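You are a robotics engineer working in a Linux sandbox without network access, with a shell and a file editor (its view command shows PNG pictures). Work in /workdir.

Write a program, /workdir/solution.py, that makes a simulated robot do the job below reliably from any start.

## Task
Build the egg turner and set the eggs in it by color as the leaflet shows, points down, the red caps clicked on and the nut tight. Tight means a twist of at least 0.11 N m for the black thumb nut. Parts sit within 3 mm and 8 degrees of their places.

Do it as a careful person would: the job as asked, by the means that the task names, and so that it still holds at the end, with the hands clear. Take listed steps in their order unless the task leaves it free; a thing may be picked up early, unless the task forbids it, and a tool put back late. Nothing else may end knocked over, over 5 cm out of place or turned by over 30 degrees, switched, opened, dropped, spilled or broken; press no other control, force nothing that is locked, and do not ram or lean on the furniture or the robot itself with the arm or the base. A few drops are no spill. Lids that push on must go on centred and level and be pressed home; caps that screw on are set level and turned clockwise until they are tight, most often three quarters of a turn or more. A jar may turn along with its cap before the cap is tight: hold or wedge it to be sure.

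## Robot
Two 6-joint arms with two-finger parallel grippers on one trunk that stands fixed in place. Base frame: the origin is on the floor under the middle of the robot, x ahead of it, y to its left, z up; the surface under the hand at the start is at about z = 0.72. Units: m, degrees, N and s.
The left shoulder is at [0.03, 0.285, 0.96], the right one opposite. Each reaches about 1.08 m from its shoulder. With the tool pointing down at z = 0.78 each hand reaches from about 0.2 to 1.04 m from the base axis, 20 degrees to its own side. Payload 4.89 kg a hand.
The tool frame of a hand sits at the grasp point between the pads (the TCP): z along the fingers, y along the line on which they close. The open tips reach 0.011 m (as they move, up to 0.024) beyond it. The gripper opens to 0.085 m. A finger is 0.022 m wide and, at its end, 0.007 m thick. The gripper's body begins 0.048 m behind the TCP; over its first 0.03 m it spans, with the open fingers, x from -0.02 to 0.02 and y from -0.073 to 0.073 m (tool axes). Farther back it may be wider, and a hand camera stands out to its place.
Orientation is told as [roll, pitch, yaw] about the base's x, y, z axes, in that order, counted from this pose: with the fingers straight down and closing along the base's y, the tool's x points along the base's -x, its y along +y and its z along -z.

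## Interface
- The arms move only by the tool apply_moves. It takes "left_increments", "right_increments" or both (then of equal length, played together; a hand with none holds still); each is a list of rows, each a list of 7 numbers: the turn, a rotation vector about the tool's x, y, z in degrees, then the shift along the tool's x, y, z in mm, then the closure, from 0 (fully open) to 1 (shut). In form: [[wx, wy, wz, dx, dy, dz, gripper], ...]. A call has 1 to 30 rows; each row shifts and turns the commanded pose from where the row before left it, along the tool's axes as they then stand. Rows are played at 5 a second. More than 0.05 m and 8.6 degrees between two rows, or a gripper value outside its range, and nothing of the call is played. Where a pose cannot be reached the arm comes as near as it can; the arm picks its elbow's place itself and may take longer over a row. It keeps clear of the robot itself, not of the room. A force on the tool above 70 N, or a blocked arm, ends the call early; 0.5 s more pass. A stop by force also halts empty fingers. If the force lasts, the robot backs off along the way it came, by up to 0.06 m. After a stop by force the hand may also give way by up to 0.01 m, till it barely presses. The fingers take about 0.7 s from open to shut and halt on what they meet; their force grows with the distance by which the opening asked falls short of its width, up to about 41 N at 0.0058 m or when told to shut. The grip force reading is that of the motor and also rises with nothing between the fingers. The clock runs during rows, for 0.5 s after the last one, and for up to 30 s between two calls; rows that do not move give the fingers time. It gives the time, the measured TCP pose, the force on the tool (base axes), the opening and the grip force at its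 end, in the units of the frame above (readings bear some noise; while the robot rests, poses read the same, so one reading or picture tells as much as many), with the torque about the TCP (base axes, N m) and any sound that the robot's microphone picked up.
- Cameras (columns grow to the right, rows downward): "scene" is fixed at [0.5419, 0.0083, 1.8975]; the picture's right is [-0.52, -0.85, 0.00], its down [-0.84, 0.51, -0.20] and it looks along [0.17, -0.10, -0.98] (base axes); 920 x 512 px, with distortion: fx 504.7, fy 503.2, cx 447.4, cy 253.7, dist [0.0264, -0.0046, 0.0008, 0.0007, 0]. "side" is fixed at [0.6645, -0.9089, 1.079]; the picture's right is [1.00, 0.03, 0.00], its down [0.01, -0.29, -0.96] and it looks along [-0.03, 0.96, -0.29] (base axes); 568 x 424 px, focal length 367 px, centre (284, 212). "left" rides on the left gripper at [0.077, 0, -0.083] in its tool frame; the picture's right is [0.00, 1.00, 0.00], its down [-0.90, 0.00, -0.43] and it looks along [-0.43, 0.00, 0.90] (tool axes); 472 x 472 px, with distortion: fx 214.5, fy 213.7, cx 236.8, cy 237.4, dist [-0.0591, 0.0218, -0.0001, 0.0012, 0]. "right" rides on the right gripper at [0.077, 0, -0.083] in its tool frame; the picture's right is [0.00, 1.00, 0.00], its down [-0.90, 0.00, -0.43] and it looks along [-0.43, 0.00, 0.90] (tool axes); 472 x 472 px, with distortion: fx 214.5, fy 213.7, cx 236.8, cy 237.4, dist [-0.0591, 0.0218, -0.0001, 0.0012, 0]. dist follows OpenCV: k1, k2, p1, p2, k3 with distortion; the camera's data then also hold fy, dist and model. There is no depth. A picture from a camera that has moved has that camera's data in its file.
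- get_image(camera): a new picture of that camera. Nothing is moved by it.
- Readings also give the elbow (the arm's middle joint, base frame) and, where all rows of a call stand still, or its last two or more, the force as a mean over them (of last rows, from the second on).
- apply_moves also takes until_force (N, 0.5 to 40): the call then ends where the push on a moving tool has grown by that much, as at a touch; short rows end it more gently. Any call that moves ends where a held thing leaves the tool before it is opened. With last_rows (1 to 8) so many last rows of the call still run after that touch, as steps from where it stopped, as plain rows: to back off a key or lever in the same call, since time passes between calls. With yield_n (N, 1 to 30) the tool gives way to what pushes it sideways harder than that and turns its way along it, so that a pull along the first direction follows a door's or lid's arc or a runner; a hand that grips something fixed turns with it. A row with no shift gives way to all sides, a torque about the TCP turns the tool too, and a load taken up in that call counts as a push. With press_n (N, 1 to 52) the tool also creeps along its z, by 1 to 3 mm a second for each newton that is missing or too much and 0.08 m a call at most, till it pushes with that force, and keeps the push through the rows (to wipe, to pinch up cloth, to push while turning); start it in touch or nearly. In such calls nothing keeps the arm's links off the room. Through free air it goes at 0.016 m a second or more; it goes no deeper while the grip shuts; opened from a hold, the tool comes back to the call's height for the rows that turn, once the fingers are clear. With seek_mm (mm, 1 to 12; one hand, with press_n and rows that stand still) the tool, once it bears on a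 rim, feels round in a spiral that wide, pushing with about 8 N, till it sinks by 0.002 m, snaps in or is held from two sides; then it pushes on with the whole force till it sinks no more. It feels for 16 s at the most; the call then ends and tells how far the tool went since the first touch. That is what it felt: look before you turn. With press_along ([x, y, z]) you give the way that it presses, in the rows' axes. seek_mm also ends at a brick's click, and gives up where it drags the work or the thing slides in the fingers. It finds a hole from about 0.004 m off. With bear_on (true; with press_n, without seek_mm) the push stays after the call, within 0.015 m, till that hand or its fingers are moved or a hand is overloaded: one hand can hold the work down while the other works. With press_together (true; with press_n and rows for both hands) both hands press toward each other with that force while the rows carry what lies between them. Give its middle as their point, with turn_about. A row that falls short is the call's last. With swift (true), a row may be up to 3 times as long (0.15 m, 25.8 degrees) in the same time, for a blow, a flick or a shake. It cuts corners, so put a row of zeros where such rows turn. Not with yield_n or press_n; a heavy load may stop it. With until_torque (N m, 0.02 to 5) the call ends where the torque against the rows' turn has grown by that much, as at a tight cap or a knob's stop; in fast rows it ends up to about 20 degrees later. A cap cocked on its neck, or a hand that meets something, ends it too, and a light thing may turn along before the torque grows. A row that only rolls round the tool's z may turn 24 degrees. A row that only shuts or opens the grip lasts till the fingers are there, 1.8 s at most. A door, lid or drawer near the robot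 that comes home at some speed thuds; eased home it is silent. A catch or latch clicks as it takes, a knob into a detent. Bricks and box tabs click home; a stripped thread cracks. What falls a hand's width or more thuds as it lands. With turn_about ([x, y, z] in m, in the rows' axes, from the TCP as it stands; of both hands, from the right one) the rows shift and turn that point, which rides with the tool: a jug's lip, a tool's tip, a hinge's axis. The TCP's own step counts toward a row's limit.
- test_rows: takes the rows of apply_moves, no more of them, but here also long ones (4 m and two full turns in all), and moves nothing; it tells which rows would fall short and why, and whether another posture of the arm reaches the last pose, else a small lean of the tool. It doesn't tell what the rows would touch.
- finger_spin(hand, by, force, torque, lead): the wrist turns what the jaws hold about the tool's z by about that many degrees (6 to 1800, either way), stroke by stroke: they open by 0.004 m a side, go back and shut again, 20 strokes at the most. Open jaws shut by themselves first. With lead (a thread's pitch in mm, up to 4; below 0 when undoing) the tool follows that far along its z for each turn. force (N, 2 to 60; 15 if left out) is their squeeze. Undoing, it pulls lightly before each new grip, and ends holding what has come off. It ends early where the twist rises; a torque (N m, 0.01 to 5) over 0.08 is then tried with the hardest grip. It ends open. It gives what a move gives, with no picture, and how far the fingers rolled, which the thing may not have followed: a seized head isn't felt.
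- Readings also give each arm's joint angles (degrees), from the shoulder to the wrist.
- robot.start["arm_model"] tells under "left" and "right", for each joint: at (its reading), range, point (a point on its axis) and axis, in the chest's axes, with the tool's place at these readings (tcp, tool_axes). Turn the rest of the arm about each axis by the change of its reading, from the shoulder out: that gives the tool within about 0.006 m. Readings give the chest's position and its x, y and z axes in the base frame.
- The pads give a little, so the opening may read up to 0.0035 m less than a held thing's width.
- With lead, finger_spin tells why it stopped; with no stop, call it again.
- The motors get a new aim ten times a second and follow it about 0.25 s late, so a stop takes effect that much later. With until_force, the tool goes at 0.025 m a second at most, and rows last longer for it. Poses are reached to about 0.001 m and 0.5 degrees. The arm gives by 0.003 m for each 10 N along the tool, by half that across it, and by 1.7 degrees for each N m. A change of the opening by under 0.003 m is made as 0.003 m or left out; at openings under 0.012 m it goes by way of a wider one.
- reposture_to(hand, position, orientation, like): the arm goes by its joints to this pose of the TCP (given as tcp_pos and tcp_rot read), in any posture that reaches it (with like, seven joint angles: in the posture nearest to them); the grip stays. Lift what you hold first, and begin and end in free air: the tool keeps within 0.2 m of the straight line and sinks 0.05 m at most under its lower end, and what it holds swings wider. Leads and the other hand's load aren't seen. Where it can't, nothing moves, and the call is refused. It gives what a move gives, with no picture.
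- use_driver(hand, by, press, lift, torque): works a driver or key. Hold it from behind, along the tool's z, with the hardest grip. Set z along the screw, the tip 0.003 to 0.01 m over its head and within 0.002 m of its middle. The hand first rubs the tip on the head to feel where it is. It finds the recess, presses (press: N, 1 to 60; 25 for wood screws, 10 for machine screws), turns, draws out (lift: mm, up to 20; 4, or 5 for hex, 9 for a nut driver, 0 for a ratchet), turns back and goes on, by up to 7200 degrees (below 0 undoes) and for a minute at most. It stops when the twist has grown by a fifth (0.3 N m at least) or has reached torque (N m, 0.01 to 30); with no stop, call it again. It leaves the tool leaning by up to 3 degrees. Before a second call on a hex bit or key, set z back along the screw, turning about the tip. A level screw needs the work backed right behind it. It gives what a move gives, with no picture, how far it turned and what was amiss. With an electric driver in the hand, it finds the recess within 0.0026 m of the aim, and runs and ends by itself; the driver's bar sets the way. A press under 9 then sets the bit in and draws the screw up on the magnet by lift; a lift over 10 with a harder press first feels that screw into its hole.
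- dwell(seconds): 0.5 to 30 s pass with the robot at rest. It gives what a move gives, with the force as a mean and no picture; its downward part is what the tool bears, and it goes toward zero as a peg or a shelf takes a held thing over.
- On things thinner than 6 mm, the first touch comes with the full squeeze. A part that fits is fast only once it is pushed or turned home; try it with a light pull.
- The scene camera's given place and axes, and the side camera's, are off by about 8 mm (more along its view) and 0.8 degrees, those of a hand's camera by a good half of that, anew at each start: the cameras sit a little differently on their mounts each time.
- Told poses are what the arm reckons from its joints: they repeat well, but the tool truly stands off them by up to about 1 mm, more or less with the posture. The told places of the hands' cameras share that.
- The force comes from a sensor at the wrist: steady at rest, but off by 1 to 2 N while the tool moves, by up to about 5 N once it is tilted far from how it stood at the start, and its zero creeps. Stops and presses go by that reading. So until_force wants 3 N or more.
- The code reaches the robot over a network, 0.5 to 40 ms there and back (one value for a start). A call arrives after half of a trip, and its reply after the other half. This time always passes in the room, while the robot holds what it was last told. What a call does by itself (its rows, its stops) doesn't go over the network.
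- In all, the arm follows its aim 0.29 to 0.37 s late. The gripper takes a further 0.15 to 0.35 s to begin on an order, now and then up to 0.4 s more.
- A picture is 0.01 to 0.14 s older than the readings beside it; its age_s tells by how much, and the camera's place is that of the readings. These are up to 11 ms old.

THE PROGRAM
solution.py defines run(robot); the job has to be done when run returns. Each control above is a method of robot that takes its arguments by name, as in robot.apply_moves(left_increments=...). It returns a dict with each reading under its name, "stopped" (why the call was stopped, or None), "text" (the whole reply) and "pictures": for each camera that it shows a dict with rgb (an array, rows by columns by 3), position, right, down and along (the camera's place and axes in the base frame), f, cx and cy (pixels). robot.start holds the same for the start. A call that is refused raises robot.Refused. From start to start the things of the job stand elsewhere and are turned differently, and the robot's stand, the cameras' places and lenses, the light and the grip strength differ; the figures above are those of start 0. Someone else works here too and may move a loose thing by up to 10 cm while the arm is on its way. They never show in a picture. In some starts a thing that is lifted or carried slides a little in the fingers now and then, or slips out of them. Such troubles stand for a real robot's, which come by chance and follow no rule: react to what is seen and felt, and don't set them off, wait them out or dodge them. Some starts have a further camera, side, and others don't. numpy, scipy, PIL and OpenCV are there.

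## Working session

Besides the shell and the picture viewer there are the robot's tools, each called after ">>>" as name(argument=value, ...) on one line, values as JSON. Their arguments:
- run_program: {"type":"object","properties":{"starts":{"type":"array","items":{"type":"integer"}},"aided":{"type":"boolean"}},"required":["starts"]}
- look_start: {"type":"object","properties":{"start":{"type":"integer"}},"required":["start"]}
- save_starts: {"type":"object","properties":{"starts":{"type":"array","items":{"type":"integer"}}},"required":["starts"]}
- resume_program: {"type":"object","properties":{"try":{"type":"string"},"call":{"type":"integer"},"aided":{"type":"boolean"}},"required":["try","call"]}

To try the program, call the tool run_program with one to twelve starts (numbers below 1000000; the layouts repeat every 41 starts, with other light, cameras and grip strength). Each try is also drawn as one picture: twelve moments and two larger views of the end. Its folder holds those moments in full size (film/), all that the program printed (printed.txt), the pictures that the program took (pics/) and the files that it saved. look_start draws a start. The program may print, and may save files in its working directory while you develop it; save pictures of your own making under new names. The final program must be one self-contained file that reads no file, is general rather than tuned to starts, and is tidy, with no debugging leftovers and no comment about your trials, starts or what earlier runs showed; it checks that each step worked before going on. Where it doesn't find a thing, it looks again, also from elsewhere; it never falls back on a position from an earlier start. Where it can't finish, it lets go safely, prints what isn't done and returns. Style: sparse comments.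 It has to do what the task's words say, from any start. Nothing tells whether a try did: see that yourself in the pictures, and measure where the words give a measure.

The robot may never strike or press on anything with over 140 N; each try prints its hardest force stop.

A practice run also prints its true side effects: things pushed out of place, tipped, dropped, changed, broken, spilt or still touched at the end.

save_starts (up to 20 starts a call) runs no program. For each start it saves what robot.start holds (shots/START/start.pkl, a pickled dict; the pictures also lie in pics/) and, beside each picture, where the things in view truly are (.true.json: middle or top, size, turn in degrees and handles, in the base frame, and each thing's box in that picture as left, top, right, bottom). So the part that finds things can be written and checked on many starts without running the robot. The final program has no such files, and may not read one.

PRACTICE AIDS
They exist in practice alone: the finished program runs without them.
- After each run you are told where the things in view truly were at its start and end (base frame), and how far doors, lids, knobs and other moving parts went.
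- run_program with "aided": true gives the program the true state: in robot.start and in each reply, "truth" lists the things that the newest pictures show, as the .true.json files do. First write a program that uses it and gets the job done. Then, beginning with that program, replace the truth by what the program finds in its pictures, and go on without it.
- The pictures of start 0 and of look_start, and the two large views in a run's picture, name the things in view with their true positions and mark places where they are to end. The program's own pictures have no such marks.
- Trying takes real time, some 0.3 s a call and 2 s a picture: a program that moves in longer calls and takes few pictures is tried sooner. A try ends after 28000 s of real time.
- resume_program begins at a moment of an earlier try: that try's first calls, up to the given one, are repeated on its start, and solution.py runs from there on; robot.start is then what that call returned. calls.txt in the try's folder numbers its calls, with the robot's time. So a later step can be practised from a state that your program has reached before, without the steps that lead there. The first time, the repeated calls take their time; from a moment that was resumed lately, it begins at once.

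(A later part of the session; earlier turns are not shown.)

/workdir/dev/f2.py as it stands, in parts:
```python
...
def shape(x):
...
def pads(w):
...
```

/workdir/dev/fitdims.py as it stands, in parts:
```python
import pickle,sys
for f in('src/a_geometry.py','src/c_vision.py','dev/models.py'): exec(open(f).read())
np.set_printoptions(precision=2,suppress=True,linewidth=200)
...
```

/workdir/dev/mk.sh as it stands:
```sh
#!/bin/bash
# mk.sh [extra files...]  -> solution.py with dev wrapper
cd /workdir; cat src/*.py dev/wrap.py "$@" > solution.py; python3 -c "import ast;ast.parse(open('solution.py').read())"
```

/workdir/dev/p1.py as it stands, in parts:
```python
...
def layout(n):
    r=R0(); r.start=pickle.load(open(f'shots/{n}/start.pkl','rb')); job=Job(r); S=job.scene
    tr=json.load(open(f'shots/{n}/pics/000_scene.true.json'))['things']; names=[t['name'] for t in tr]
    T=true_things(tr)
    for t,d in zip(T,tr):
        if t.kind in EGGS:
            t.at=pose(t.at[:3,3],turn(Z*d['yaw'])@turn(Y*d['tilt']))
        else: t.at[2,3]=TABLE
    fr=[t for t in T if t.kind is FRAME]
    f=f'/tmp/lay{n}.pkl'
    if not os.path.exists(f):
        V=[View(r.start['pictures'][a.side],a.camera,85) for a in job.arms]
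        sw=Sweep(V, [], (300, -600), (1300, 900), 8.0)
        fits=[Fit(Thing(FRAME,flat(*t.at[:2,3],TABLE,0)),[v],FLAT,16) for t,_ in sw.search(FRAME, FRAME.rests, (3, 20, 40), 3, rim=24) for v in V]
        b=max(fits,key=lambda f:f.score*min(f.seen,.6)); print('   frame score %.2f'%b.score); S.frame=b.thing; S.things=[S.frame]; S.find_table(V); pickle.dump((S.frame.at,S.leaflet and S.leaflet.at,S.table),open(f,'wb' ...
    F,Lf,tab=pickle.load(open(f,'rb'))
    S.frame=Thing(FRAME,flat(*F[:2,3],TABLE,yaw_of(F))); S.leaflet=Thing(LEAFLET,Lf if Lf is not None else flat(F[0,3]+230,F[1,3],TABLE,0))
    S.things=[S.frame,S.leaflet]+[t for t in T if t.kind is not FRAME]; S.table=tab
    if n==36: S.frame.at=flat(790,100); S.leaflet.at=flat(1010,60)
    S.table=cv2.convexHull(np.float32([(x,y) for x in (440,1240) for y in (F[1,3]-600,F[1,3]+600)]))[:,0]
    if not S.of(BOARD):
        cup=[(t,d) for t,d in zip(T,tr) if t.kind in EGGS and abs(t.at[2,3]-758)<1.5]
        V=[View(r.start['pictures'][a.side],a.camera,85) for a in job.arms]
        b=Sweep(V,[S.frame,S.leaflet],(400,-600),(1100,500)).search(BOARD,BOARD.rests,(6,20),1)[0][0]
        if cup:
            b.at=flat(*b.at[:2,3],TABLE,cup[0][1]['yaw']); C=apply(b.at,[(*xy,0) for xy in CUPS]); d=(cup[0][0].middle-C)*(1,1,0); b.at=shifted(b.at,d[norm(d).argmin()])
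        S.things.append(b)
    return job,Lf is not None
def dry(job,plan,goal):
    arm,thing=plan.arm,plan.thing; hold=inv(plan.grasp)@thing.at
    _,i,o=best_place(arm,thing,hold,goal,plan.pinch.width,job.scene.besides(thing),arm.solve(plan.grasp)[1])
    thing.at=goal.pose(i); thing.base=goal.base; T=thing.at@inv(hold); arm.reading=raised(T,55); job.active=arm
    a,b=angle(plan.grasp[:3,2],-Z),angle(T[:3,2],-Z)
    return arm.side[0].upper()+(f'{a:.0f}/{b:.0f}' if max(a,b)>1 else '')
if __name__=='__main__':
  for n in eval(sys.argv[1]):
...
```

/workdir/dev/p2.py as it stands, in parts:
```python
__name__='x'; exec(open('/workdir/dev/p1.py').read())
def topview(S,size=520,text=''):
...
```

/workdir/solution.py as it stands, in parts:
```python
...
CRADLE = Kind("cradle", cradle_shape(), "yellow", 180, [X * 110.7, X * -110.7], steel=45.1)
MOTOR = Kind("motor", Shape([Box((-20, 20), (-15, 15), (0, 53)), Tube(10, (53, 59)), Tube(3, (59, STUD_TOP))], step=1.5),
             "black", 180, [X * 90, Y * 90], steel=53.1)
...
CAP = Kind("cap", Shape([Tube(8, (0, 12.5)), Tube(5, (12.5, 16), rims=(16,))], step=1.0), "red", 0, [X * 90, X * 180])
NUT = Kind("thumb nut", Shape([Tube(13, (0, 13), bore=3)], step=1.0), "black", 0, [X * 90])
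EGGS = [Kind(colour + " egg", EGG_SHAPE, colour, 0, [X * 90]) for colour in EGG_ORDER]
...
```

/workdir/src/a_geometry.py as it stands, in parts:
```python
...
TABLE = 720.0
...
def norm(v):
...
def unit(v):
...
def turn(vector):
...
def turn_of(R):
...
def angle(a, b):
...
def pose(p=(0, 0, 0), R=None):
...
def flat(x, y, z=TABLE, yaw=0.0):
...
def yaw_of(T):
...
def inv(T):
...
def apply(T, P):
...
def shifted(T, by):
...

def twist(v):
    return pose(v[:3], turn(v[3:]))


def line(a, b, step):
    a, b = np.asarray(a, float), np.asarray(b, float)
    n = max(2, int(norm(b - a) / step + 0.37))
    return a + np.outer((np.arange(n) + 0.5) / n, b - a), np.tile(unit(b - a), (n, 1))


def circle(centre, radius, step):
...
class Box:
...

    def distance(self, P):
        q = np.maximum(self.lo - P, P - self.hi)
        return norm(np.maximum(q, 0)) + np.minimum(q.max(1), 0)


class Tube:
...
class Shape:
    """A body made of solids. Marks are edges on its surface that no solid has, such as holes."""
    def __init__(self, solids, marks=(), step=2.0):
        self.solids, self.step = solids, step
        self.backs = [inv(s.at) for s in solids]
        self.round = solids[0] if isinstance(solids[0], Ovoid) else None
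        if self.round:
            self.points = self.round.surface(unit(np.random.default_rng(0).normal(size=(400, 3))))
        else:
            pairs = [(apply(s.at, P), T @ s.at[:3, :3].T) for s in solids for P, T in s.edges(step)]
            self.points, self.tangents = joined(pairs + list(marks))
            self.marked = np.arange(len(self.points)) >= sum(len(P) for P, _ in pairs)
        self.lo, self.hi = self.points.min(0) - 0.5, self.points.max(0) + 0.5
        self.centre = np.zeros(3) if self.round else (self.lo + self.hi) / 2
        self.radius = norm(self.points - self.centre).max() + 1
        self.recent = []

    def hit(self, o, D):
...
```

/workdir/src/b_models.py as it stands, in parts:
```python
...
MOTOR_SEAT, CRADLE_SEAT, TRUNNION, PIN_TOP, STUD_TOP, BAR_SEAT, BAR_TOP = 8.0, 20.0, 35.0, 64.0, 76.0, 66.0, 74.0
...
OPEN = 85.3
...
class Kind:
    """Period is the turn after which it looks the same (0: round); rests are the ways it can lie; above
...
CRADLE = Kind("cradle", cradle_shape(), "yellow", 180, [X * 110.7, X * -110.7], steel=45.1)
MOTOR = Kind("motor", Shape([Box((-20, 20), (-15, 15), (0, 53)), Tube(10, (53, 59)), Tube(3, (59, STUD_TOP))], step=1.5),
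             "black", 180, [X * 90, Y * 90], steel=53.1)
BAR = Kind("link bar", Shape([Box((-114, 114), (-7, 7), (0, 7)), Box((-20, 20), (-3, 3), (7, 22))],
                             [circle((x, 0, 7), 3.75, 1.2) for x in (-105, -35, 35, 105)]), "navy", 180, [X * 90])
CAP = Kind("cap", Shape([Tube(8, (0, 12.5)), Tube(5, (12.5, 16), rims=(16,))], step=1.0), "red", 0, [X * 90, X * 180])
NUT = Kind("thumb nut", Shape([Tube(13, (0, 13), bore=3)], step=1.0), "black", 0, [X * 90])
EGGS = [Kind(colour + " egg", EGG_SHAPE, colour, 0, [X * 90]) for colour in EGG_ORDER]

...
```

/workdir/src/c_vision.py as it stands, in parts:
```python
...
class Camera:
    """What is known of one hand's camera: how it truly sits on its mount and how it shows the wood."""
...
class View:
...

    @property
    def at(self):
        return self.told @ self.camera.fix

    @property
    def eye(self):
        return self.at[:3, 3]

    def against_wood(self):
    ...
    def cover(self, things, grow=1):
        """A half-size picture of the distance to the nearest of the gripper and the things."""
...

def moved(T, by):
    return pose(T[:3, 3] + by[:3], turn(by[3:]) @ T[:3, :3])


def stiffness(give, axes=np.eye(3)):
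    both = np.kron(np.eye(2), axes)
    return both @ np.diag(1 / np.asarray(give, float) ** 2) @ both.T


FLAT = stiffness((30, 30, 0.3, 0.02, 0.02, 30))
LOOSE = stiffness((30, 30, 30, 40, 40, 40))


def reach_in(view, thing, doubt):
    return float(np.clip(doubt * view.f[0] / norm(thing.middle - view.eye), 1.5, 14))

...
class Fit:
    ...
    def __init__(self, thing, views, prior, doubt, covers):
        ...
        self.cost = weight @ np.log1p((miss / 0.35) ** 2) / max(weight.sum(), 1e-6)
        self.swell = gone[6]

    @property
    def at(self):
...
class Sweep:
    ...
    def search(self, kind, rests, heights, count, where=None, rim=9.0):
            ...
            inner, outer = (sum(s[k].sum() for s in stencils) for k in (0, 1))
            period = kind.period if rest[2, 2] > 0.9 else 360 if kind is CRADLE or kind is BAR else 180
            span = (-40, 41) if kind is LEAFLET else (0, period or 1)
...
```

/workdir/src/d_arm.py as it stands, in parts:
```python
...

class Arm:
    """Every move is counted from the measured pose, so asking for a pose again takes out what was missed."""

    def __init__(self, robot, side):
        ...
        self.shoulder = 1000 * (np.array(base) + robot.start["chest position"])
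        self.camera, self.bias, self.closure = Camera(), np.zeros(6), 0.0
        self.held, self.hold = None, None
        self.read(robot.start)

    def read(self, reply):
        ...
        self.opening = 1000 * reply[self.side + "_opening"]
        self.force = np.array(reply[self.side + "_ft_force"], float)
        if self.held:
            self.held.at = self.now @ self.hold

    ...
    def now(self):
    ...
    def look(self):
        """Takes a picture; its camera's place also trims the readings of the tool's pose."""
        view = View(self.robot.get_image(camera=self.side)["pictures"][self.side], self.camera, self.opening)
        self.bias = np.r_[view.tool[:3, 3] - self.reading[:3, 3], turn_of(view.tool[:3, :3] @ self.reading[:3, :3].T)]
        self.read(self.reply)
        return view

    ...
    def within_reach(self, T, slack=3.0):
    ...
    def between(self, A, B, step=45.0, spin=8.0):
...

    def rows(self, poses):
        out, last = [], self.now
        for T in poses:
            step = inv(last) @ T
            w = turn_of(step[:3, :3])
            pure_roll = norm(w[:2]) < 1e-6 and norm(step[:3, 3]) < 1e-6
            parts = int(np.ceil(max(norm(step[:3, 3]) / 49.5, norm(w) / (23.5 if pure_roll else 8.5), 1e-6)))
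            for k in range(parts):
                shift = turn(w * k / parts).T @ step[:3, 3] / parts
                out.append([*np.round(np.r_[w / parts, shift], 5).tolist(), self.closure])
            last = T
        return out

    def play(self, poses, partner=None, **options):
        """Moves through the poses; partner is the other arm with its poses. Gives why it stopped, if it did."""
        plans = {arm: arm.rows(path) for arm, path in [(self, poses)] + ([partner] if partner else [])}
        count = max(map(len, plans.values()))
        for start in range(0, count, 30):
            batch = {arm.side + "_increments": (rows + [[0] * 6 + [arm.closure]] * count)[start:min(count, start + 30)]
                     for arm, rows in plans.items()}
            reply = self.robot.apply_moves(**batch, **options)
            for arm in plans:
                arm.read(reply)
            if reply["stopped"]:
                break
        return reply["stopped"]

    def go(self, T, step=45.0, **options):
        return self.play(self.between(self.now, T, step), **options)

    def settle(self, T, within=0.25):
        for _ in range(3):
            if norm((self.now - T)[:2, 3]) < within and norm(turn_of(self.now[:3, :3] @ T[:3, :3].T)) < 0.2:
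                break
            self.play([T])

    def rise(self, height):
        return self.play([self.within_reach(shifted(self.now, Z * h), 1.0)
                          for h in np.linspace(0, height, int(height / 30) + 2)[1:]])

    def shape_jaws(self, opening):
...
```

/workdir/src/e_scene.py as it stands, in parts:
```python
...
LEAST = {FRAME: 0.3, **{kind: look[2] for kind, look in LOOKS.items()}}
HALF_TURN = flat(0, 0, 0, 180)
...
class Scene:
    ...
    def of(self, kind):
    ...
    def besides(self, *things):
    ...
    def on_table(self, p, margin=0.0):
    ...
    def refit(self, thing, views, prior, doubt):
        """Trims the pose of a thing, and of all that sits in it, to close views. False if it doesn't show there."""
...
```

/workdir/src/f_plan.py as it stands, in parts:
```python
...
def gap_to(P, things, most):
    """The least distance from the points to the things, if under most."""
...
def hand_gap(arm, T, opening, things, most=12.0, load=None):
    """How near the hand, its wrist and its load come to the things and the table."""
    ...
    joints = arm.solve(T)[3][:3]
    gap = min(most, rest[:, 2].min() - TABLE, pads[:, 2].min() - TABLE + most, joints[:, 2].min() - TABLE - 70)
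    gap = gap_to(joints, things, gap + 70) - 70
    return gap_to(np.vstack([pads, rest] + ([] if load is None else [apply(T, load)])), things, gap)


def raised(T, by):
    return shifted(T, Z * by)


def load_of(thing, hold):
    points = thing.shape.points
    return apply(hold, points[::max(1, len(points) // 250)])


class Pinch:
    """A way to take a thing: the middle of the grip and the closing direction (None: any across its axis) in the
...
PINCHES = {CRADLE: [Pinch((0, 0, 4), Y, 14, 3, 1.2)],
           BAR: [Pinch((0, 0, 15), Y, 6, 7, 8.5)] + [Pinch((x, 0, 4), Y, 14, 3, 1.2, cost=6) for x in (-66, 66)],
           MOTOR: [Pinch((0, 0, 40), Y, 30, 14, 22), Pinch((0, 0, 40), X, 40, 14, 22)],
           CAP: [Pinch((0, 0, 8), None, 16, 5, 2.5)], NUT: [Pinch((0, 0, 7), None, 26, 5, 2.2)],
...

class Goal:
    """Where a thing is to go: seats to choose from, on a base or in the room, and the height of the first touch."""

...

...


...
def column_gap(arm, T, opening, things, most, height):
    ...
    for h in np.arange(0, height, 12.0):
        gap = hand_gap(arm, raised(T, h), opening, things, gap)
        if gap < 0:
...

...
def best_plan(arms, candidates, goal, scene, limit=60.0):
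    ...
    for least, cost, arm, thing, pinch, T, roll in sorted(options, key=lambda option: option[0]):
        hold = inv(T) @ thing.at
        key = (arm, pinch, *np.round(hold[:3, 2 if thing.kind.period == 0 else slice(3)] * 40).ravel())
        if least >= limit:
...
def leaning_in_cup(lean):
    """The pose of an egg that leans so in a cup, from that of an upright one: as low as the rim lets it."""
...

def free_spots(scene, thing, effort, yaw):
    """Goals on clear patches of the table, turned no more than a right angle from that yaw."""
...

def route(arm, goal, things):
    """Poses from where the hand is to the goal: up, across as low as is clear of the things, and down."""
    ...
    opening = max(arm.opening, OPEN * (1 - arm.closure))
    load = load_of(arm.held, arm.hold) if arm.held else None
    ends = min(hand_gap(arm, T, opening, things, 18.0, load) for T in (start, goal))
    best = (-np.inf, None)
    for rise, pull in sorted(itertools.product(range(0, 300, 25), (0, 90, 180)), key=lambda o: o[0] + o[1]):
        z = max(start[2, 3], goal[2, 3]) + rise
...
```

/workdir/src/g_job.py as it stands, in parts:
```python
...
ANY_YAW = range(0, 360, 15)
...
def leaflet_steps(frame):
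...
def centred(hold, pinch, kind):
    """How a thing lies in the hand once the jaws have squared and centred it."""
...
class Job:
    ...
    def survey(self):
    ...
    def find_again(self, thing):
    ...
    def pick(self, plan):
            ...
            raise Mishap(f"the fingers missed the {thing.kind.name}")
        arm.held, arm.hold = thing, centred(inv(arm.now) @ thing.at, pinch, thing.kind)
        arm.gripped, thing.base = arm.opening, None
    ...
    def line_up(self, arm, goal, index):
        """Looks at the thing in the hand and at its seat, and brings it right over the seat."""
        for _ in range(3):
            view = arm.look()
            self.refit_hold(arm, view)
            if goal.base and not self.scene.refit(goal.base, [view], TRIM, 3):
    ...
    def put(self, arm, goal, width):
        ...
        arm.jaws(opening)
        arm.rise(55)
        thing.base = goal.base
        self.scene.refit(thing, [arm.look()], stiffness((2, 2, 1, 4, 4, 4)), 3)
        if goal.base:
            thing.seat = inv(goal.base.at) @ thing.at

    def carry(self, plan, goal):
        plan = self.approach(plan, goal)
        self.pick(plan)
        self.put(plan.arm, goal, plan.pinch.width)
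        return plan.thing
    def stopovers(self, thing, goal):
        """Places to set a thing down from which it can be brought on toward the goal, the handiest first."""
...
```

```bash
cd /workdir; python3 - <<'E'
def sub(p,*pairs):
    s=open(p).read()
    for a,b in pairs:
        assert s.count(a)==1,(p,a,s.count(a))
        s=s.replace(a,b)
    open(p,'w').write(s)
sub('src/b_models.py',
('''MOTOR = Kind("motor", Shape([Box((-20, 20), (-15, 15), (0, 53)), Tube(10, (53, 59)), Tube(3, (59, STUD_TOP))], step=1.5),
             "black", 180, [X * 90, Y * 90], steel=53.1)''',
'''MOTOR = Kind("motor", Shape([Box((-19.5, 19.5), (-14.4, 14.4), (0, 51.7)), Tube(11, (51.7, 57.6), rims=(57.6,)),
                             Tube(3, (57.6, STUD_TOP), rims=(STUD_TOP,))], step=1.5),
             "black", 180, [X * 90, Y * 90], steel=51.8)'''),
('Shape([Tube(8, (0, 12.5)), Tube(5, (12.5, 16), rims=(16,))], step=1.0), "red", 0, [X * 90, X * 180])',
 'Shape([Tube(7.8, (0, 12.5)), Tube(4.8, (12.5, 15.6), rims=(15.6,))], step=1.0), "red", 0,\n           [X * 90, X * 180])'),
('Shape([Tube(13, (0, 13), bore=3)], step=1.0), "black", 0, [X * 90])',
 'Shape([Tube(12.8, (0, 12.2), rims=(0,)), Tube(11.8, (12.2, 13.6), bore=3, rims=(13.6,))], step=1.0),\n           "black", 0, [X * 90])'),
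('''    def distance(self, P):
        return self.shape.distance(apply(inv(self.at), P))''','''    @property
    def points(self):
        return apply(self.at, self.shape.few)

    def distance(self, P):
        return self.shape.distance(apply(inv(self.at), P))'''))
sub('src/a_geometry.py',
('''        self.recent = []
''','''        self.few, self.recent = self.points[::max(1, len(self.points) // 200)], []
'''),
('''def twist(v):''','''def raised(T, by):
    return shifted(T, Z * by)


def twist(v):'''),
('''def line(a, b, step):''','''def moved(T, by):
    return pose(T[:3, 3] + by[:3], turn(by[3:]) @ T[:3, :3])


def difference(A, B):
    """The shift and turn, in the room's axes, that move B to A."""
    return np.r_[A[:3, 3] - B[:3, 3], turn_of(A[:3, :3] @ B[:3, :3].T)]


def within(A, B, distance, degrees):
    off = difference(A, B)
    return norm(off[:3]) < distance and norm(off[3:]) < degrees


def line(a, b, step):'''))
sub('src/c_vision.py',('''def moved(T, by):
    return pose(T[:3, 3] + by[:3], turn(by[3:]) @ T[:3, :3])


''',''),
('''        self.swell = gone[6]
''',''))
sub('src/d_arm.py',
('''    """Every move is counted from the measured pose, so asking for a pose again takes out what was missed."""
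''','''    """Joints stick a little short of their aim, so moves are counted from between the pose asked and the one reached."""
'''),
('''        self.camera, self.bias, self.closure = Camera(), np.zeros(6), 0.0
        self.held, self.hold = None, None
''','''        self.camera, self.bias, self.miss, self.closure = Camera(), np.zeros(6), np.zeros(6), 0.0
        self.held, self.hold, self.gripped, self.heard = None, None, 0.0, ""
'''),
('''        self.force = np.array(reply[self.side + "_ft_force"], float)
''','''        self.heard += str(reply.get("heard") or "")
'''),
('''        self.bias = np.r_[view.tool[:3, 3] - self.reading[:3, 3], turn_of(view.tool[:3, :3] @ self.reading[:3, :3].T)]
        self.read(self.reply)
''','''        self.bias = difference(view.tool, self.reading)
        if self.held:
            self.held.at = self.now @ self.hold
'''))
s=open('src/d_arm.py').read()
s=s[:s.index("    def rows(self, poses):")]+'''    def rows(self, poses):
        out, last = [], moved(self.now, 0.7 * self.miss)
        for T in poses:
            step = inv(last) @ T
            w = turn_of(step[:3, :3])
            parts = int(np.ceil(max(norm(step[:3, 3]) / 49.5, norm(w) / 8.5, 1e-6)))
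            for k in range(parts):
                shift = turn(w * k / parts).T @ step[:3, 3] / parts
                out.append([*np.round(np.r_[w / parts, shift], 5).tolist(), self.closure])
            last = T
        return out

    def still(self, count):
        return [[0, 0, 0, 0, 0, 0, self.closure]] * count

    def note(self, reply, asked=None):
        self.read(reply)
        reached = asked is not None and not reply["stopped"] and within(asked, self.now, 3, 1.2)
        self.miss = difference(asked, self.now) if reached else np.zeros(6)

    def play(self, poses, partner=None, **options):
        """Moves through the poses; partner is the other arm with its poses. Gives why it stopped, if it did."""
        paths = dict([(self, poses)] + ([partner] if partner else []))
        plans = {arm: arm.rows(path) for arm, path in paths.items()}
        count = max(map(len, plans.values())) + 1
        for start in range(0, count, 30):
            batch = {arm.side + "_increments": (rows + arm.still(count))[start:min(count, start + 30)]
                     for arm, rows in plans.items()}
            reply = self.robot.apply_moves(**batch, **options)
            for arm, path in paths.items():
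                arm.note(reply, path[-1])
            if reply["stopped"]:
                break
        return reply["stopped"]

    def go(self, T, step=45.0, **options):
        return self.play(self.between(self.now, T, step), **options)

    def rise(self, height):
        """Goes up; open jaws keep to their plane so as not to brush what lies between them."""
        return self.play([self.within_reach((raised if self.held else backed)(self.now, h), 1.0)
                          for h in np.linspace(0, height, int(height / 30) + 2)[1:]])

    def shape_jaws(self, opening):
        self.closure = float(np.clip(1 - opening / OPEN, 0, 1))

    def jaws(self, opening):
        self.shape_jaws(opening)
        asked = moved(self.now, self.miss)
        self.note(self.robot.apply_moves(**{self.side + "_increments": self.still(1)}), asked)

    def press(self, force, rows, **options):
        down = (self.now[:3, :3].T @ -Z).tolist()
        self.note(self.robot.apply_moves(**{self.side + "_increments": self.still(rows)}, press_n=force,
                                         press_along=down, **options))

    def spin(self, degrees, torque, pitch):
        """Turns what is between the jaws clockwise and leaves them open. Gives why it stopped, if it did."""
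        self.note(self.robot.finger_spin(hand=self.side, by=degrees, force=15, torque=torque, lead=pitch))
        self.shape_jaws(self.opening)
        return self.reply["stopped"] or ""
'''
s=s.replace('''class Arm:''','''def backed(T, by):
    """A tool pose moved up as steeply as the plane between its jaws allows."""
    return shifted(T, unit(Z - T[2, 1] * T[:3, 1]) * by)


class Arm:''')
open('src/d_arm.py','w').write(s)
sub('src/f_plan.py',
('''    gap = min(most, rest[:, 2].min() - TABLE, pads[:, 2].min() - TABLE + most, joints[:, 2].min() - TABLE - 70)
''','''    if pads[:, 2].min() < TABLE - 1:
        return -1.0
    gap = min(most, rest[:, 2].min() - TABLE, joints[:, 2].min() - TABLE - 70)
'''),
('''def raised(T, by):
    return shifted(T, Z * by)


def load_of(thing, hold):
    points = thing.shape.points
    return apply(hold, points[::max(1, len(points) // 250)])


''',''),
('''           BAR: [Pinch((0, 0, 15), Y, 6, 7, 8.5)] + [Pinch((x, 0, 4), Y, 14, 3, 1.2, cost=6) for x in (-66, 66)],
''','''           BAR: [Pinch((0, 0, 15), Y, 6, 7, 9.2), Pinch((0, 0, 15), X, 40, 5, 9.2, cost=10)]
           + [Pinch((x, 0, 4), Y, 14, 3, 1.2, cost=6) for x in (-66, 66)],
'''),
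("hand_gap(arm, raised(T, h), opening, things, gap)","hand_gap(arm, backed(T, h), opening, things, gap)"),
("load = load_of(arm.held, arm.hold) if arm.held else None","load = apply(arm.hold, arm.held.shape.few) if arm.held else None"),
("def route(arm, goal, things):","def route(arm, goal, things, lowest=0):"),
("itertools.product(range(0, 300, 25), (0, 90, 180))","itertools.product(range(lowest, 300, 25), (0, 90, 180))"))
s=open('src/f_plan.py').read()
a=s.index("def free_spots"); b=s.index("def route")
s=s[:a]+'''def free_spots(scene, thing, rest, effort, yaws):
    """Goals on clear patches of the table for a thing that rests so and is turned by one of the yaws."""
    points, others = apply(rest, thing.shape.few), scene.besides(thing)
    corners = apply(rest, [thing.shape.lo, thing.shape.hi])
    grid = [np.array([x, y, TABLE]) for x in range(400, 1000, 35) for y in range(-600, 800, 35)]
    for p in sorted((p for p in grid if scene.on_table(p, 60)), key=effort):
        if gap_to(np.array([p + 10 * Z]), others, 45.0) >= 45:
            seats = [T @ rest for T in (flat(*p, yaw) for yaw in yaws) if gap_to(apply(T, points), others, 20.0) >= 20
                     and all(scene.on_table(q, 25) for q in apply(T, corners))]
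            if seats:
                yield Goal(None, seats, 5)


'''+s[b:]
open('src/f_plan.py','w').write(s)
E
grep -n "fit .* moved" runs/008_start*/trace.txt | awk '{for(i=1;i<=NF;i++) if($i=="score"){k=$(i-1); s=$(i+1); sh=$(i+3); se=$(i+5)}; if(k!="frame") print k,s,sh,se}' | sort | awk '{a[$1]=a[$1]" "$2"/"$3"/"$4} END{for(k in a) print k":"a[k]}' | cut -c1-900
```

```text
cradle: 0.45/0.86/0.95 0.46/0.55/0.56 0.46/0.85/0.98 0.49/0.60/0.56 0.50/0.83/0.96 0.51/0.61/0.54 0.57/0.71/0.51 0.59/0.69/0.52 0.59/0.87/0.97 0.61/0.67/0.60 0.61/0.71/0.56 0.62/0.74/0.59 0.63/0.77/0.55 0.65/0.71/0.60 0.66/0.84/0.96 0.71/0.74/0.60 0.72/0.74/0.60 0.72/0.76/0.60 0.73/0.75/0.56 0.73/0.76/0.56 0.73/0.76/0.60 0.75/0.77/0.56 0.76/0.79/0.60 0.76/0.81/0.60 0.77/0.79/0.57 0.78/0.79/0.60 0.79/0.84/0.90 0.80/0.85/0.91 0.82/0.84/0.89
cap: 0.49/0.60/0.61 0.55/0.83/0.43 0.61/0.61/0.68 0.66/0.89/0.45 0.70/0.84/0.43 0.72/0.72/0.68 0.72/0.72/1.00 0.72/0.88/0.45 0.74/0.74/1.00 0.75/0.90/0.45 0.76/0.84/0.43 0.77/0.87/0.43 0.78/0.87/0.42 0.80/0.86/0.43 0.81/0.81/1.00
nut: 0.06/0.29/1.00 0.74/0.83/0.54 0.75/0.85/0.54 0.86/0.88/0.54 0.87/0.92/1.00
motor: 0.44/0.67/0.83 0.50/0.55/1.00 0.57/0.64/0.81 0.65/0.74/0.81 0.68/0.75/0.74 0.74/0.76/0.82
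egg: 0.49/0.50/0.83 0.50/0.58/0.82 0.50/0.89/0.82 0.50/0.92/0.82 0.50/0.93/0.82 0.52/0.93/0.82 0.57/0.61/0.83 0.62/0.78/0.83 0.63/0.86/0.82 0.64/0.88/0.75 0.66/0.84/0.81 0.66/0.88/0.79 0.69/0.95/1.00 0.70/0.83/0.83 0.70/0.93/1.00 0.72/0.90/0.85 0.73/0.81/0.85 0.73/0.93/0.85 0.76/0.82/1.00 0.76/0.90/1.00 0.77/0.90/0.82 0.77/0.92/0.82 0.79/0.86/1.00 0.79/0.86/1.00 0.79/0.90/0.82 0.91/0.92/1.00 0.95/0.95/1.00 0.95/0.95/1.00 0.95/0.95/1.00 0.95/0.95/1.00 0.95/0.95/1.00
bar: 0.82/0.85/0.95 0.83/0.85/0.53 0.84/0.85/0.53 0.88/0.89/1.00 0.88/0.90/1.00 0.90/0.91/0.52
```

```bash
cd /workdir; cat > /tmp/res.py <<'E'
RESUME = ('008_start0', 196)
def _work(self):
    self.survey(); self.steps = self.steps[:9]
    step = self.steps[8]
    for _ in range(2):
        self.dare(step, self.attempt, step); self.take_stock(step)
    self.review()
Job.work = _work
E
dev/mk.sh /tmp/res.py
```

```text
(no output)
```

>>> resume_program(try="008_start0", call=196, aided=true)

```text
start 0: the program ran to its end; ended at 551 s after 46 calls; force stops 0; side effects: none; picture: runs/009_start0/film.png
truly, at the start (base frame, m): yellow egg cradle middle [0.742, 0.21, 0.752], turned -94.0 degrees; yellow egg cradle middle [0.818, 0.305, 0.752], turned -86.0 degrees; yellow egg cradle middle [0.726, 0.503, 0.752], turned -79.0 degrees; turner motor middle [1.02, -0.289, 0.758], turned 98.0 degrees; blue link bar middle [0.922, 0.406, 0.731], turned -167.0 degrees; brown setting egg middle [0.803, -0.295, 0.758], turned -90.0 degrees; brown setting egg middle [0.52, -0.302, 0.748], turned 93.0 degrees; blue setting egg middle [0.728, -0.22, 0.758], turned -90.0 degrees; blue setting egg middle [0.803, -0.37, 0.758], turned -90.0 degrees; white setting egg middle [0.868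, -0.268, 0.748], turned 109.0 degrees; white setting egg middle [0.575, -0.201, 0.748], turned -72.0 degrees; red pin cap middle [0.96, -0.019, 0.728], turned 59.0 degrees; red pin cap middle [0.926, -0.107, 0.728], turned -85.0 degrees; red pin cap middle [0.947, -0.164, 0.728], turned 133.0 degrees; black thumb nut middle [0.883, -0.374, 0.727], turned 156.0 degrees; six-cup egg board middle [0.765, -0.295, 0.732], turned -90.0 degrees
truly, at the end (base frame, m): yellow egg cradle middle [0.79, -0.035, 0.772], turned -90.0 degrees; yellow egg cradle middle [0.789, 0.035, 0.772], turned -90.0 degrees; yellow egg cradle middle [0.789, 0.105, 0.772], turned -90.0 degrees; turner motor middle [0.865, -0.105, 0.766], turned 90.0 degrees; blue link bar middle [0.864, -0.001, 0.797], turned 91.0 degrees; brown setting egg middle [0.803, -0.295, 0.758], turned -90.0 degrees; brown setting egg middle [0.52, -0.302, 0.748], turned 93.0 degrees; blue setting egg middle [0.728, -0.22, 0.758], turned -90.0 degrees; blue setting egg middle [0.803, -0.37, 0.758], turned -90.0 degrees; white setting egg middle [0.868, -0.268, 0.748], turned 109.0 degrees; white setting egg middle [0.575, -0.201, 0.748], turned -72.0 degrees; red pin cap middle [0.864, 0.105, 0.802], turned 72.0 degrees; red pin cap middle [0.864, 0.035, 0.802], turned -31.0 degrees; red pin cap middle [0.865, -0.035, 0.802], turned 143.0 degrees; black thumb nut middle [0.865, -0.105, 0.801], turned 167.0 degrees
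not done: thumb nut
```

```bash
cd /workdir; cut -c1-400 runs/009_start0/trace.txt; cat runs/009_start0/printed.txt | tail -5
```

```text
[0 295.2] === ATTEMPT thumb nut
[2 299.8]    fit thumb nut score 0.85 sharp 0.85 seen 1.00 moved [-0.63 -0.57  0.01] [-0.    0.    0.01]
[2 299.8]  pick right cost 0.2 at [ 883.21 -375.28  746.19] lean 0 roll 51 thing lean 0
[3 299.8]    apply_moves {'until_force': 5} z 746.8 F [0.0, -0.4, 0.9] open 0.0421 
[4 303.9]    fit thumb nut score 0.79 sharp 0.80 seen 1.00 moved [-0.64 -0.5   0.04] [-0.    0.   -0.57]
[7 307.5]  gripped 25.5 force 40.3
[9 310.7]    fit frame score 0.84 sharp 0.85 seen 0.44 moved [-0.32 -0.06  0.03] [ 0.   -0.    0.27]
[11 312.3]    fit frame score 0.84 sharp 0.84 seen 0.32 moved [-0.09  0.27 -0.02] [ 0.   -0.   -0.01]
[12 313.7]  lined up True thumb nut [  74.69 -105.09   86.83] lean [-0.04 -0.2 ]
[13 313.7]    apply_moves {'until_force': 5} z 829.2 F [-0.4, -1.1, 1.2] open 0.0255 stopped in row 4 (right hand): the force on the tool changed by as muc
[13 315.1]  lowered to 8.9 thumb nut [  74.59 -105.39   82.93] lean [-0.04 -0.2 ]
[14 315.1]    apply_moves {'press_n': 10, 'seek_mm': 3} z 826.0 F [-2.8, -2.3, 8.4] open 0.0252 the right tool went since the first touch: [0.0004, 0.0001, -0.0031]
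[15 332.4]    finger_spin {'hand': 'right', 'by': 360, 'force': 15, 'torque': 0.16, 'lead': 1.0} z 825.1 F [-0.1, -0.2, 0.3] open 0.0385 fingers rolled: 360.0 | strokes: 3
[15 353.2]  inserted True thumb nut [  76.25 -103.11   78.83] lean [-0.14 -0.03]
[18 355.4]    fit thumb nut score 0.27 sharp 0.67 seen 1.00 moved [ 0.23  0.63 -0.02] [-0.   -0.06 -0.  ]
[18 355.4]  search [ 866.73 -105.81  805.38] ['thumb nut']
[24 365.7]    fit frame score 0.83 sharp 0.86 seen 1.37 moved [ 0.37 -0.3   0.37] [-0.   -0.   -0.07]
[24 365.7]   add thumb nut [ 866.93 -105.89  805.  ] lean 2 yaw 0
[24 365.7]  put thumb nut [  74.72 -104.68   78.25] lean [-0.05  2.06]
[24 365.7] === ATTEMPT thumb nut
[26 369.6]    fit frame score 0.79 sharp 0.79 seen 0.34 moved [ 0.08  0.32 -0.01] [ 0.   -0.    0.02]
[27 369.6]    apply_moves {'until_force': 5} z 820.5 F [-0.2, -0.3, 1.0] open 0.038 
[28 372.1]    finger_spin {'hand': 'right', 'by': 540, 'force': 15, 'torque': 0.16, 'lead': 1.0} z 819.9 F [0.1, -0.6, 0.3] open 0.0387 fingers rolled: 540.0 | strokes: 5
[31 416.4]    finger_spin {'hand': 'right', 'by': 540, 'force': 15, 'torque': 0.16, 'lead': 1.0} z 819.6 F [0.2, -0.4, 0.3] open 0.0387 fingers rolled: 540.0 | strokes: 5
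[34 460.1]    finger_spin {'hand': 'right', 'by': 540, 'force': 15, 'torque': 0.16, 'lead': 1.0} z 819.8 F [0.0, -0.8, 0.2] open 0.0387 fingers rolled: 540.0 | strokes: 5
[37 504.0]    finger_spin {'hand': 'right', 'by': 540, 'force': 15, 'torque': 0.16, 'lead': 1.0} z 820.0 F [0.0, -0.2, 0.2] open 0.0393 fingers rolled: 181.0 | strokes: 4 | stopped: the twist at the wrist rose to the torque asked for
[39 533.2] === REVIEW
[45 543.8]    fit frame score 0.85 sharp 0.89 seen 1.71 moved [-0.26 -0.04  0.19] [-0.   -0.   -0.04]
[45 543.8]    cradle 1 True cradle [ -0.41 -34.95  19.76] lean [-0.24 -0.11] yaw -0.2
[45 543.8]    cradle 2 True cradle [-1.72 34.91 19.64] lean [-0.05 -0.  ] yaw 0.2
[45 543.8]    cradle 3 True cradle [ -1.76 104.89  19.57] lean [-0.34 -0.01] yaw 0.0
[45 543.8]    motor True motor [  75.06 -106.25    7.67] lean [-0.55 -0.54] yaw 88.9
[45 543.8]    link bar True link bar [73.25 -0.98 65.65] lean [-0.15  0.94] yaw -89.4
[45 543.8]    cap 1 True cap [ 74.61 -34.96  73.7 ] lean [ 0.78 -0.52]
[45 543.8]    cap 2 True cap [72.85 35.13 73.73] lean [0.14 0.55]
[45 543.8]    cap 3 True cap [ 73.26 105.1   73.56] lean [ 0.43 -0.67]
[45 543.8]    thumb nut False None
[46 550.9] END cpu 5
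not done: thumb nut
```

```bash
cd /workdir; cat > dev/ed.py <<'E'
def sub(p,*pairs):
    p='/workdir/'+p; s=open(p).read()
    for a,b in pairs:
        assert s.count(a)==1,(p,a,s.count(a))
        s=s.replace(a,b)
    open(p,'w').write(s)
E
python3 - <<'E'
exec(open('/workdir/dev/ed.py').read())
sub('src/e_scene.py',("if fit.sharp < 0.45 or fit.score < 0.6 * LEAST[thing.kind]:","if fit.sharp < (0.45 if fit.score > 0.6 * LEAST[thing.kind] else 0.6):"))
sub('src/g_job.py',
('''        arm, T = self.come_over(step, 38, 3.5)
''','''        arm, T = self.come_over(step, 38, 4.5)
'''),
('''        for _ in range(7):
            stopped = arm.spin(540, NUT_TWIST, NUT_PITCH)
''','''        for _ in range(3):
            stopped = arm.spin(1020, NUT_TWIST, NUT_PITCH)
'''),
('''        step.fast = "twist" in stopped or "torque" in stopped
''','''        self.scene.move(step.thing, step.pose(0))
        self.confirm(arm, step.thing)
        step.fast = "rose to the torque" in stopped and step.thing.at[2, 3] < step.pose(0)[2, 3] + 2
'''),
('''        arm.rise(55)
        before = thing.at
        if scene.refit(thing, [arm.look()], stiffness((1, 1, 0.3, 1, 1, 1)), 3) is False \\
                or not alike(thing.kind, before, thing.at, 2, 4):
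            self.find_again(thing)
''','''        arm.rise(55)
        self.confirm(arm, thing)

    def confirm(self, arm, thing):
        """Checks that a thing just let go of is where it was left; if not, finds out where it is."""
        before = thing.at
        shows = self.scene.refit(thing, [arm.look()], stiffness((1, 1, 0.3, 1, 1, 1)), 3)
        if shows is False or not alike(thing.kind, before, thing.at, 2.3, 4):
            self.find_again(thing)
'''),
('''        return alike(self.kind, thing.at, raised(self.pose(0), above), 2.8, 10 if self.kind in (CAP, NUT) else 6)
''','''        return alike(self.kind, thing.at, raised(self.pose(0), above), 3, 10 if self.kind in (CAP, NUT) else 5.5)
'''),
('''        """Looks at the work from several sides and takes back the steps whose parts don't sit as they should."""
''','''        """Looks at the work from several sides. Eggs that lean and caps that stand proud are to be done again."""
'''),
('''            if fit.sharp > 0.5 and fit.seen > 0.5:
                scene.move(thing, fit.at)
                self.take_stock(step)
''','''            if fit.sharp > 0.5 and fit.seen > 0.5:
                scene.move(thing, fit.at)
            elif thing.kind in EGGS:
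                self.find_again(thing)
            if thing.kind in EGGS:
                self.take_stock(step)
            elif thing.kind is CAP and thing.at[2, 3] > step.pose(0)[2, 3] + 1.3:
                step.fast = False
'''),
('''        left = [s.name for s in self.steps if not s.done] if self.steps else ["everything"]
''','''        left = [s.name for s in self.steps if not s.done or not s.holds(s.thing)] if self.steps else ["everything"]
'''))
s=open('/workdir/dev/p1.py').read()
s=s.replace("FLAT,16) for t,_","FLAT,16,[v.cover([])]) for t,_")
s=s[:s.index("if __name__")]+'''def rearr(job,t,step):
    for so in job.stopovers(t,step):
        at,t.at=t.at,so.pose(0); onward=angle(at[:3,2],Z)>20 or job.plan([t],step); t.at=at
        plan=onward and job.plan([t],so)
        if plan: return dry(job,plan,so)+'>'
def dostep(job,step,only=None):
    s=''; S=job.scene
    for k in range(4):
        free=only or [t for t in S.besides(*[x.thing for x in job.steps]) if t.kind is step.kind]
        plan=job.plan([t for t in free if t.lean<20],step)
        if plan: step.thing=plan.thing; return s+dry(job,plan,step)
        r=next(filter(None,(rearr(job,t,step) for t in free)),None)
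        if not r: break
        s+=r
    return s+'FAIL'
if __name__=='__main__':
  for n in eval(sys.argv[1]):
    job,ok=layout(n); S=job.scene; job.steps=leaflet_steps(S.frame); out=[]; t0=time.time(); pre=[]
    for step in job.steps[::-1]:
        for k in range(3):
            L=[t for t in S.of(step.kind) if t.kind in EGGS and t.lean>20]
            if L: pre.append(rearr(job,L[0],step) or 'FAIL')
    if len(sys.argv)>2:
        rng=np.random.default_rng(n)
        for k,r in ((CRADLE,1),(MOTOR,1+n%2),(BAR,1),(CAP,1),(NUT,1)):
            t=S.of(k)[0]; t.at=flat(*t.at[:2,3],TABLE,yaw_of(t.at)+(rng.uniform(0,360) if k in (CAP,NUT,MOTOR) else 0))@k.rests[r]
        t=S.of(CAP)[1]; t.at=t.at@CAP.rests[2]
    out=[dostep(job,step) for step in job.steps]
    print(n,S.frame.at[:2,3].round(),'' if ok else 'noleaf',*pre,'|',' '.join(out[:3]),'| m',out[3],'b',out[4],'| c',*out[5:8],'| n',out[8],'| e',*out[9:],'t%.0f'%(time.time()-t0),flush=True)
'''
open('/workdir/dev/p1.py','w').write(s)
E
(timeout 550 python3 dev/p1.py "[19,17,14,6,2,3,4,7,10,13,16,21,22,25,26,29,31,32,37,39]" > /tmp/p1a.txt 2>&1 &) ; timeout 550 python3 dev/p1.py "[0,1,5,8]" side 2>&1 | tail; sleep 20; cat /tmp/p1a.txt
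```

```text
0 [799.  -5.]  | L L FAIL | m R42/48>R b L48/42>L8/8 | c R4/4 FAIL FAIL | n R48/42>R | e R R R8/8 R R R t29
1 [788.  -4.]  L30/51> | L L FAIL | m R54/36>R b L42/48>L4/4 | c R8/8 FAIL FAIL | n R48/42>R | e R R R4/4 R R R t22
5 [683. 101.]  | L L FAIL | m R24/66>R b L42/48>L | c L FAIL FAIL | n R48/42>R | e R R R R R R t30
8 [785. 101.]  | L L FAIL | m R54/36>R b L48/42>L | c L13/13 L42/48>L FAIL | n R48/42>R | e R R13/13 L L R R8/8 t16
19 [794.  98.]  R6/50> R0/30> | L L L>L | m R b L | c L4/4 L8/8 L26/26 | n R4/4 | e R L L L R R8/8 t12
17 [836.  54.]  | L L L>L | m R8/8 b L13/13 | c R13/13 R26/26 R26/26 | n R4/4 | e R4/4 R13/13 L L R R8/8 t9
14 [746. 102.]  L11/32> | L L L | m R b L | c L L8/8 R19/19 | n R | e R R4/4 R13/13 R R R t7
6 [688. 112.]  R55/19> | L L L>L | m R b L | c L L L | n R | e R R R4/4 R R R t6
2 [794.  99.]  R23/50> R6/24> | R L L | m L b L | c R13/13 R19/19 R26/26 | n R4/4 | e R R13/13 R26/26 R R R8/8 t13
3 [745.  55.]  R30/54> R6/24> | L L L | m R13/13 b L | c L L13/13 R13/13 | n R | e R R R4/4 R R R t8
4 [785.   4.]  L42/31> R42/42> | L L L | m R b L13/13 | c R R8/8 R13/13 | n R | e R R R8/8 R R R t7
7 [742.  50.]  L18/64> | L L L | m R b L | c L8/8 R4/4 R13/13 | n R | e R R R4/4 R R R t8
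10 [694. 103.]  L18/44> | L L L | m R b L | c L L8/8 R13/13 | n R | e R R R4/4 R R R t7
13 [693.  44.]  L55/26> | L L L | m R b L | c L4/4 R R | n R | e R R R R R R t6
16 [791. 102.]  R24/50> | L L L>L | m L b L | c R13/13 R19/19 R26/26 | n R | e R R13/13 L13/13 L L R8/8 t10
21 [788.   1.]  R18/66> | R L L | m R13/13 b L | c R R8/8 R13/13 | n R | e R R R8/8 R R R t6
22 [790.  -1.]  R33/52> | R L L | m R b L4/4 | c R R8/8 R13/13 | n R | e R R R4/4 R4/4 R R t7
```

```bash
cd /workdir; python3 - <<'E'
exec(open('/workdir/dev/ed.py').read())
sub('src/b_models.py',
('''Shape([Tube(7.8, (0, 12.5)), Tube(4.8, (12.5, 15.6), rims=(15.6,))], step=1.0), "red", 0,
           [X * 90, X * 180])''','''Shape([Tube(7.8, (0, 12.5)), Tube(4.8, (12.5, 15.6), rims=(15.6,))], [circle((0, 0, 0), 3, 1.0)], step=1.0),
           "red", 0, [Y * 90, Y * 180])'''),
('"black", 0, [X * 90])','"black", 0, [Y * 90])'),('colour, 0, [X * 90])','colour, 0, [Y * 90])'))
sub('src/c_vision.py',("period = kind.period if rest[2, 2] > 0.9 else 360 if kind is CRADLE or kind is BAR else 180","period = kind.period if abs(rest[2, 2]) > 0.9 else 360"))
sub('src/f_plan.py',
('''class Goal:''','''def hold_of(T, thing):
    """How a thing lies in the tool's axes. A round one is spun so that its y points along the tool's."""
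    hold = inv(T) @ thing.at
    return hold if thing.kind.period else hold @ flat(0, 0, 0, np.degrees(np.arctan2(-hold[1, 0], hold[1, 1])))


class Goal:'''),
("        hold = inv(T) @ thing.at\n        key","        hold = hold_of(T, thing)\n        key"),
("hold[:3, 2 if thing.kind.period == 0 else slice(3)] * 40","hold[:3, :3] * 40"),
('''            if seats:
                yield Goal(None, seats, 5)''','''            if seats:
                yield Goal(None, seats + [T @ HALF_TURN for T in seats if abs(rest[2, 2]) < 0.9 and not thing.kind.period], 5)'''))
sub('src/g_job.py',
("centred(inv(arm.now) @ thing.at, pinch, thing.kind)","centred(hold_of(arm.now, thing), pinch, thing.kind)"),
('''                    yield Goal(board, [flat(*p, yaw) @ leaning_in_cup(lean) for yaw in ANY_YAW], 22)
''','''                    yield Goal(board, [flat(*p, yaw) @ leaning_in_cup(lean) @ spin for yaw in ANY_YAW
                                       for spin in (np.eye(4), HALF_TURN)[:1 + (lean > 0)]], 22)
'''),
('''        for rest in kind.rests[:1 + (thing.lean > 120)]:
            yield from itertools.islice(free_spots(self.scene, thing, rest, effort, yaw_of(target) + np.array(turns)), 8)
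''','''        for rest in kind.rests[:1] + [rest for rest in kind.rests[1:] if 20 < angle(rest[:3, 2], Z) < thing.lean + 25]:
            yield from itertools.islice(free_spots(self.scene, thing, rest, effort, yaw_of(target) + np.array(turns)), 6)
'''))
sub('dev/p1.py',("hold=inv(plan.grasp)@thing.at","hold=hold_of(plan.grasp,thing)"))
E
cat /tmp/p1a.txt | tail -8;  timeout 550 python3 dev/p1.py "[0,1,5]" side 2>&1 | tail; dev/mk.sh
```

```text
13 [693.  44.]  L55/26> | L L L | m R b L | c L4/4 R R | n R | e R R R R R R t6
16 [791. 102.]  R24/50> | L L L>L | m L b L | c R13/13 R19/19 R26/26 | n R | e R R13/13 L13/13 L L R8/8 t10
21 [788.   1.]  R18/66> | R L L | m R13/13 b L | c R R8/8 R13/13 | n R | e R R R8/8 R R R t6
22 [790.  -1.]  R33/52> | R L L | m R b L4/4 | c R R8/8 R13/13 | n R | e R R R4/4 R4/4 R R t7
25 [787.  11.]  R61/54> R36/47> | L L L | m R b L | c R R13/13 R26/26 | n R | e R R R8/8 R R R t8
26 [790.  97.]  FAIL FAIL FAIL FAIL FAIL FAIL | L L L | m R b L | c L13/13 L13/13 R26/26 | n R | e R R13/13 R26/26 R R R42/42>R8/8 t25
29 [735.  95.]  R42/40> | L L L | m R b L | c R R8/8 R19/19 | n R | e R R R13/13 R R R t8
31 [637. 246.]  L36/27> | L L L | m L4/4 b L | c L L L | n L | e L L L L L L t5
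0 [799.  -5.]  | L L FAIL | m R42/48>R b L48/42>L8/8 | c R4/4 R54/36>R42/48>R8/8 FAIL | n R>L48/42>R | e R R R8/8 R R R t8
1 [788.  -4.]  L30/51> | L L FAIL | m R54/36>R b L42/48>L4/4 | c R8/8 R42/48>R8/8 R42/48>R42/48>L | n R48/42>R | e R R R4/4 R R R t7
5 [683. 101.]  | L L FAIL | m R24/66>R b L42/48>L | c L L42/48>L L42/48>L>L>L>FAIL | n R48/42>R | e R R R R R R t8
```

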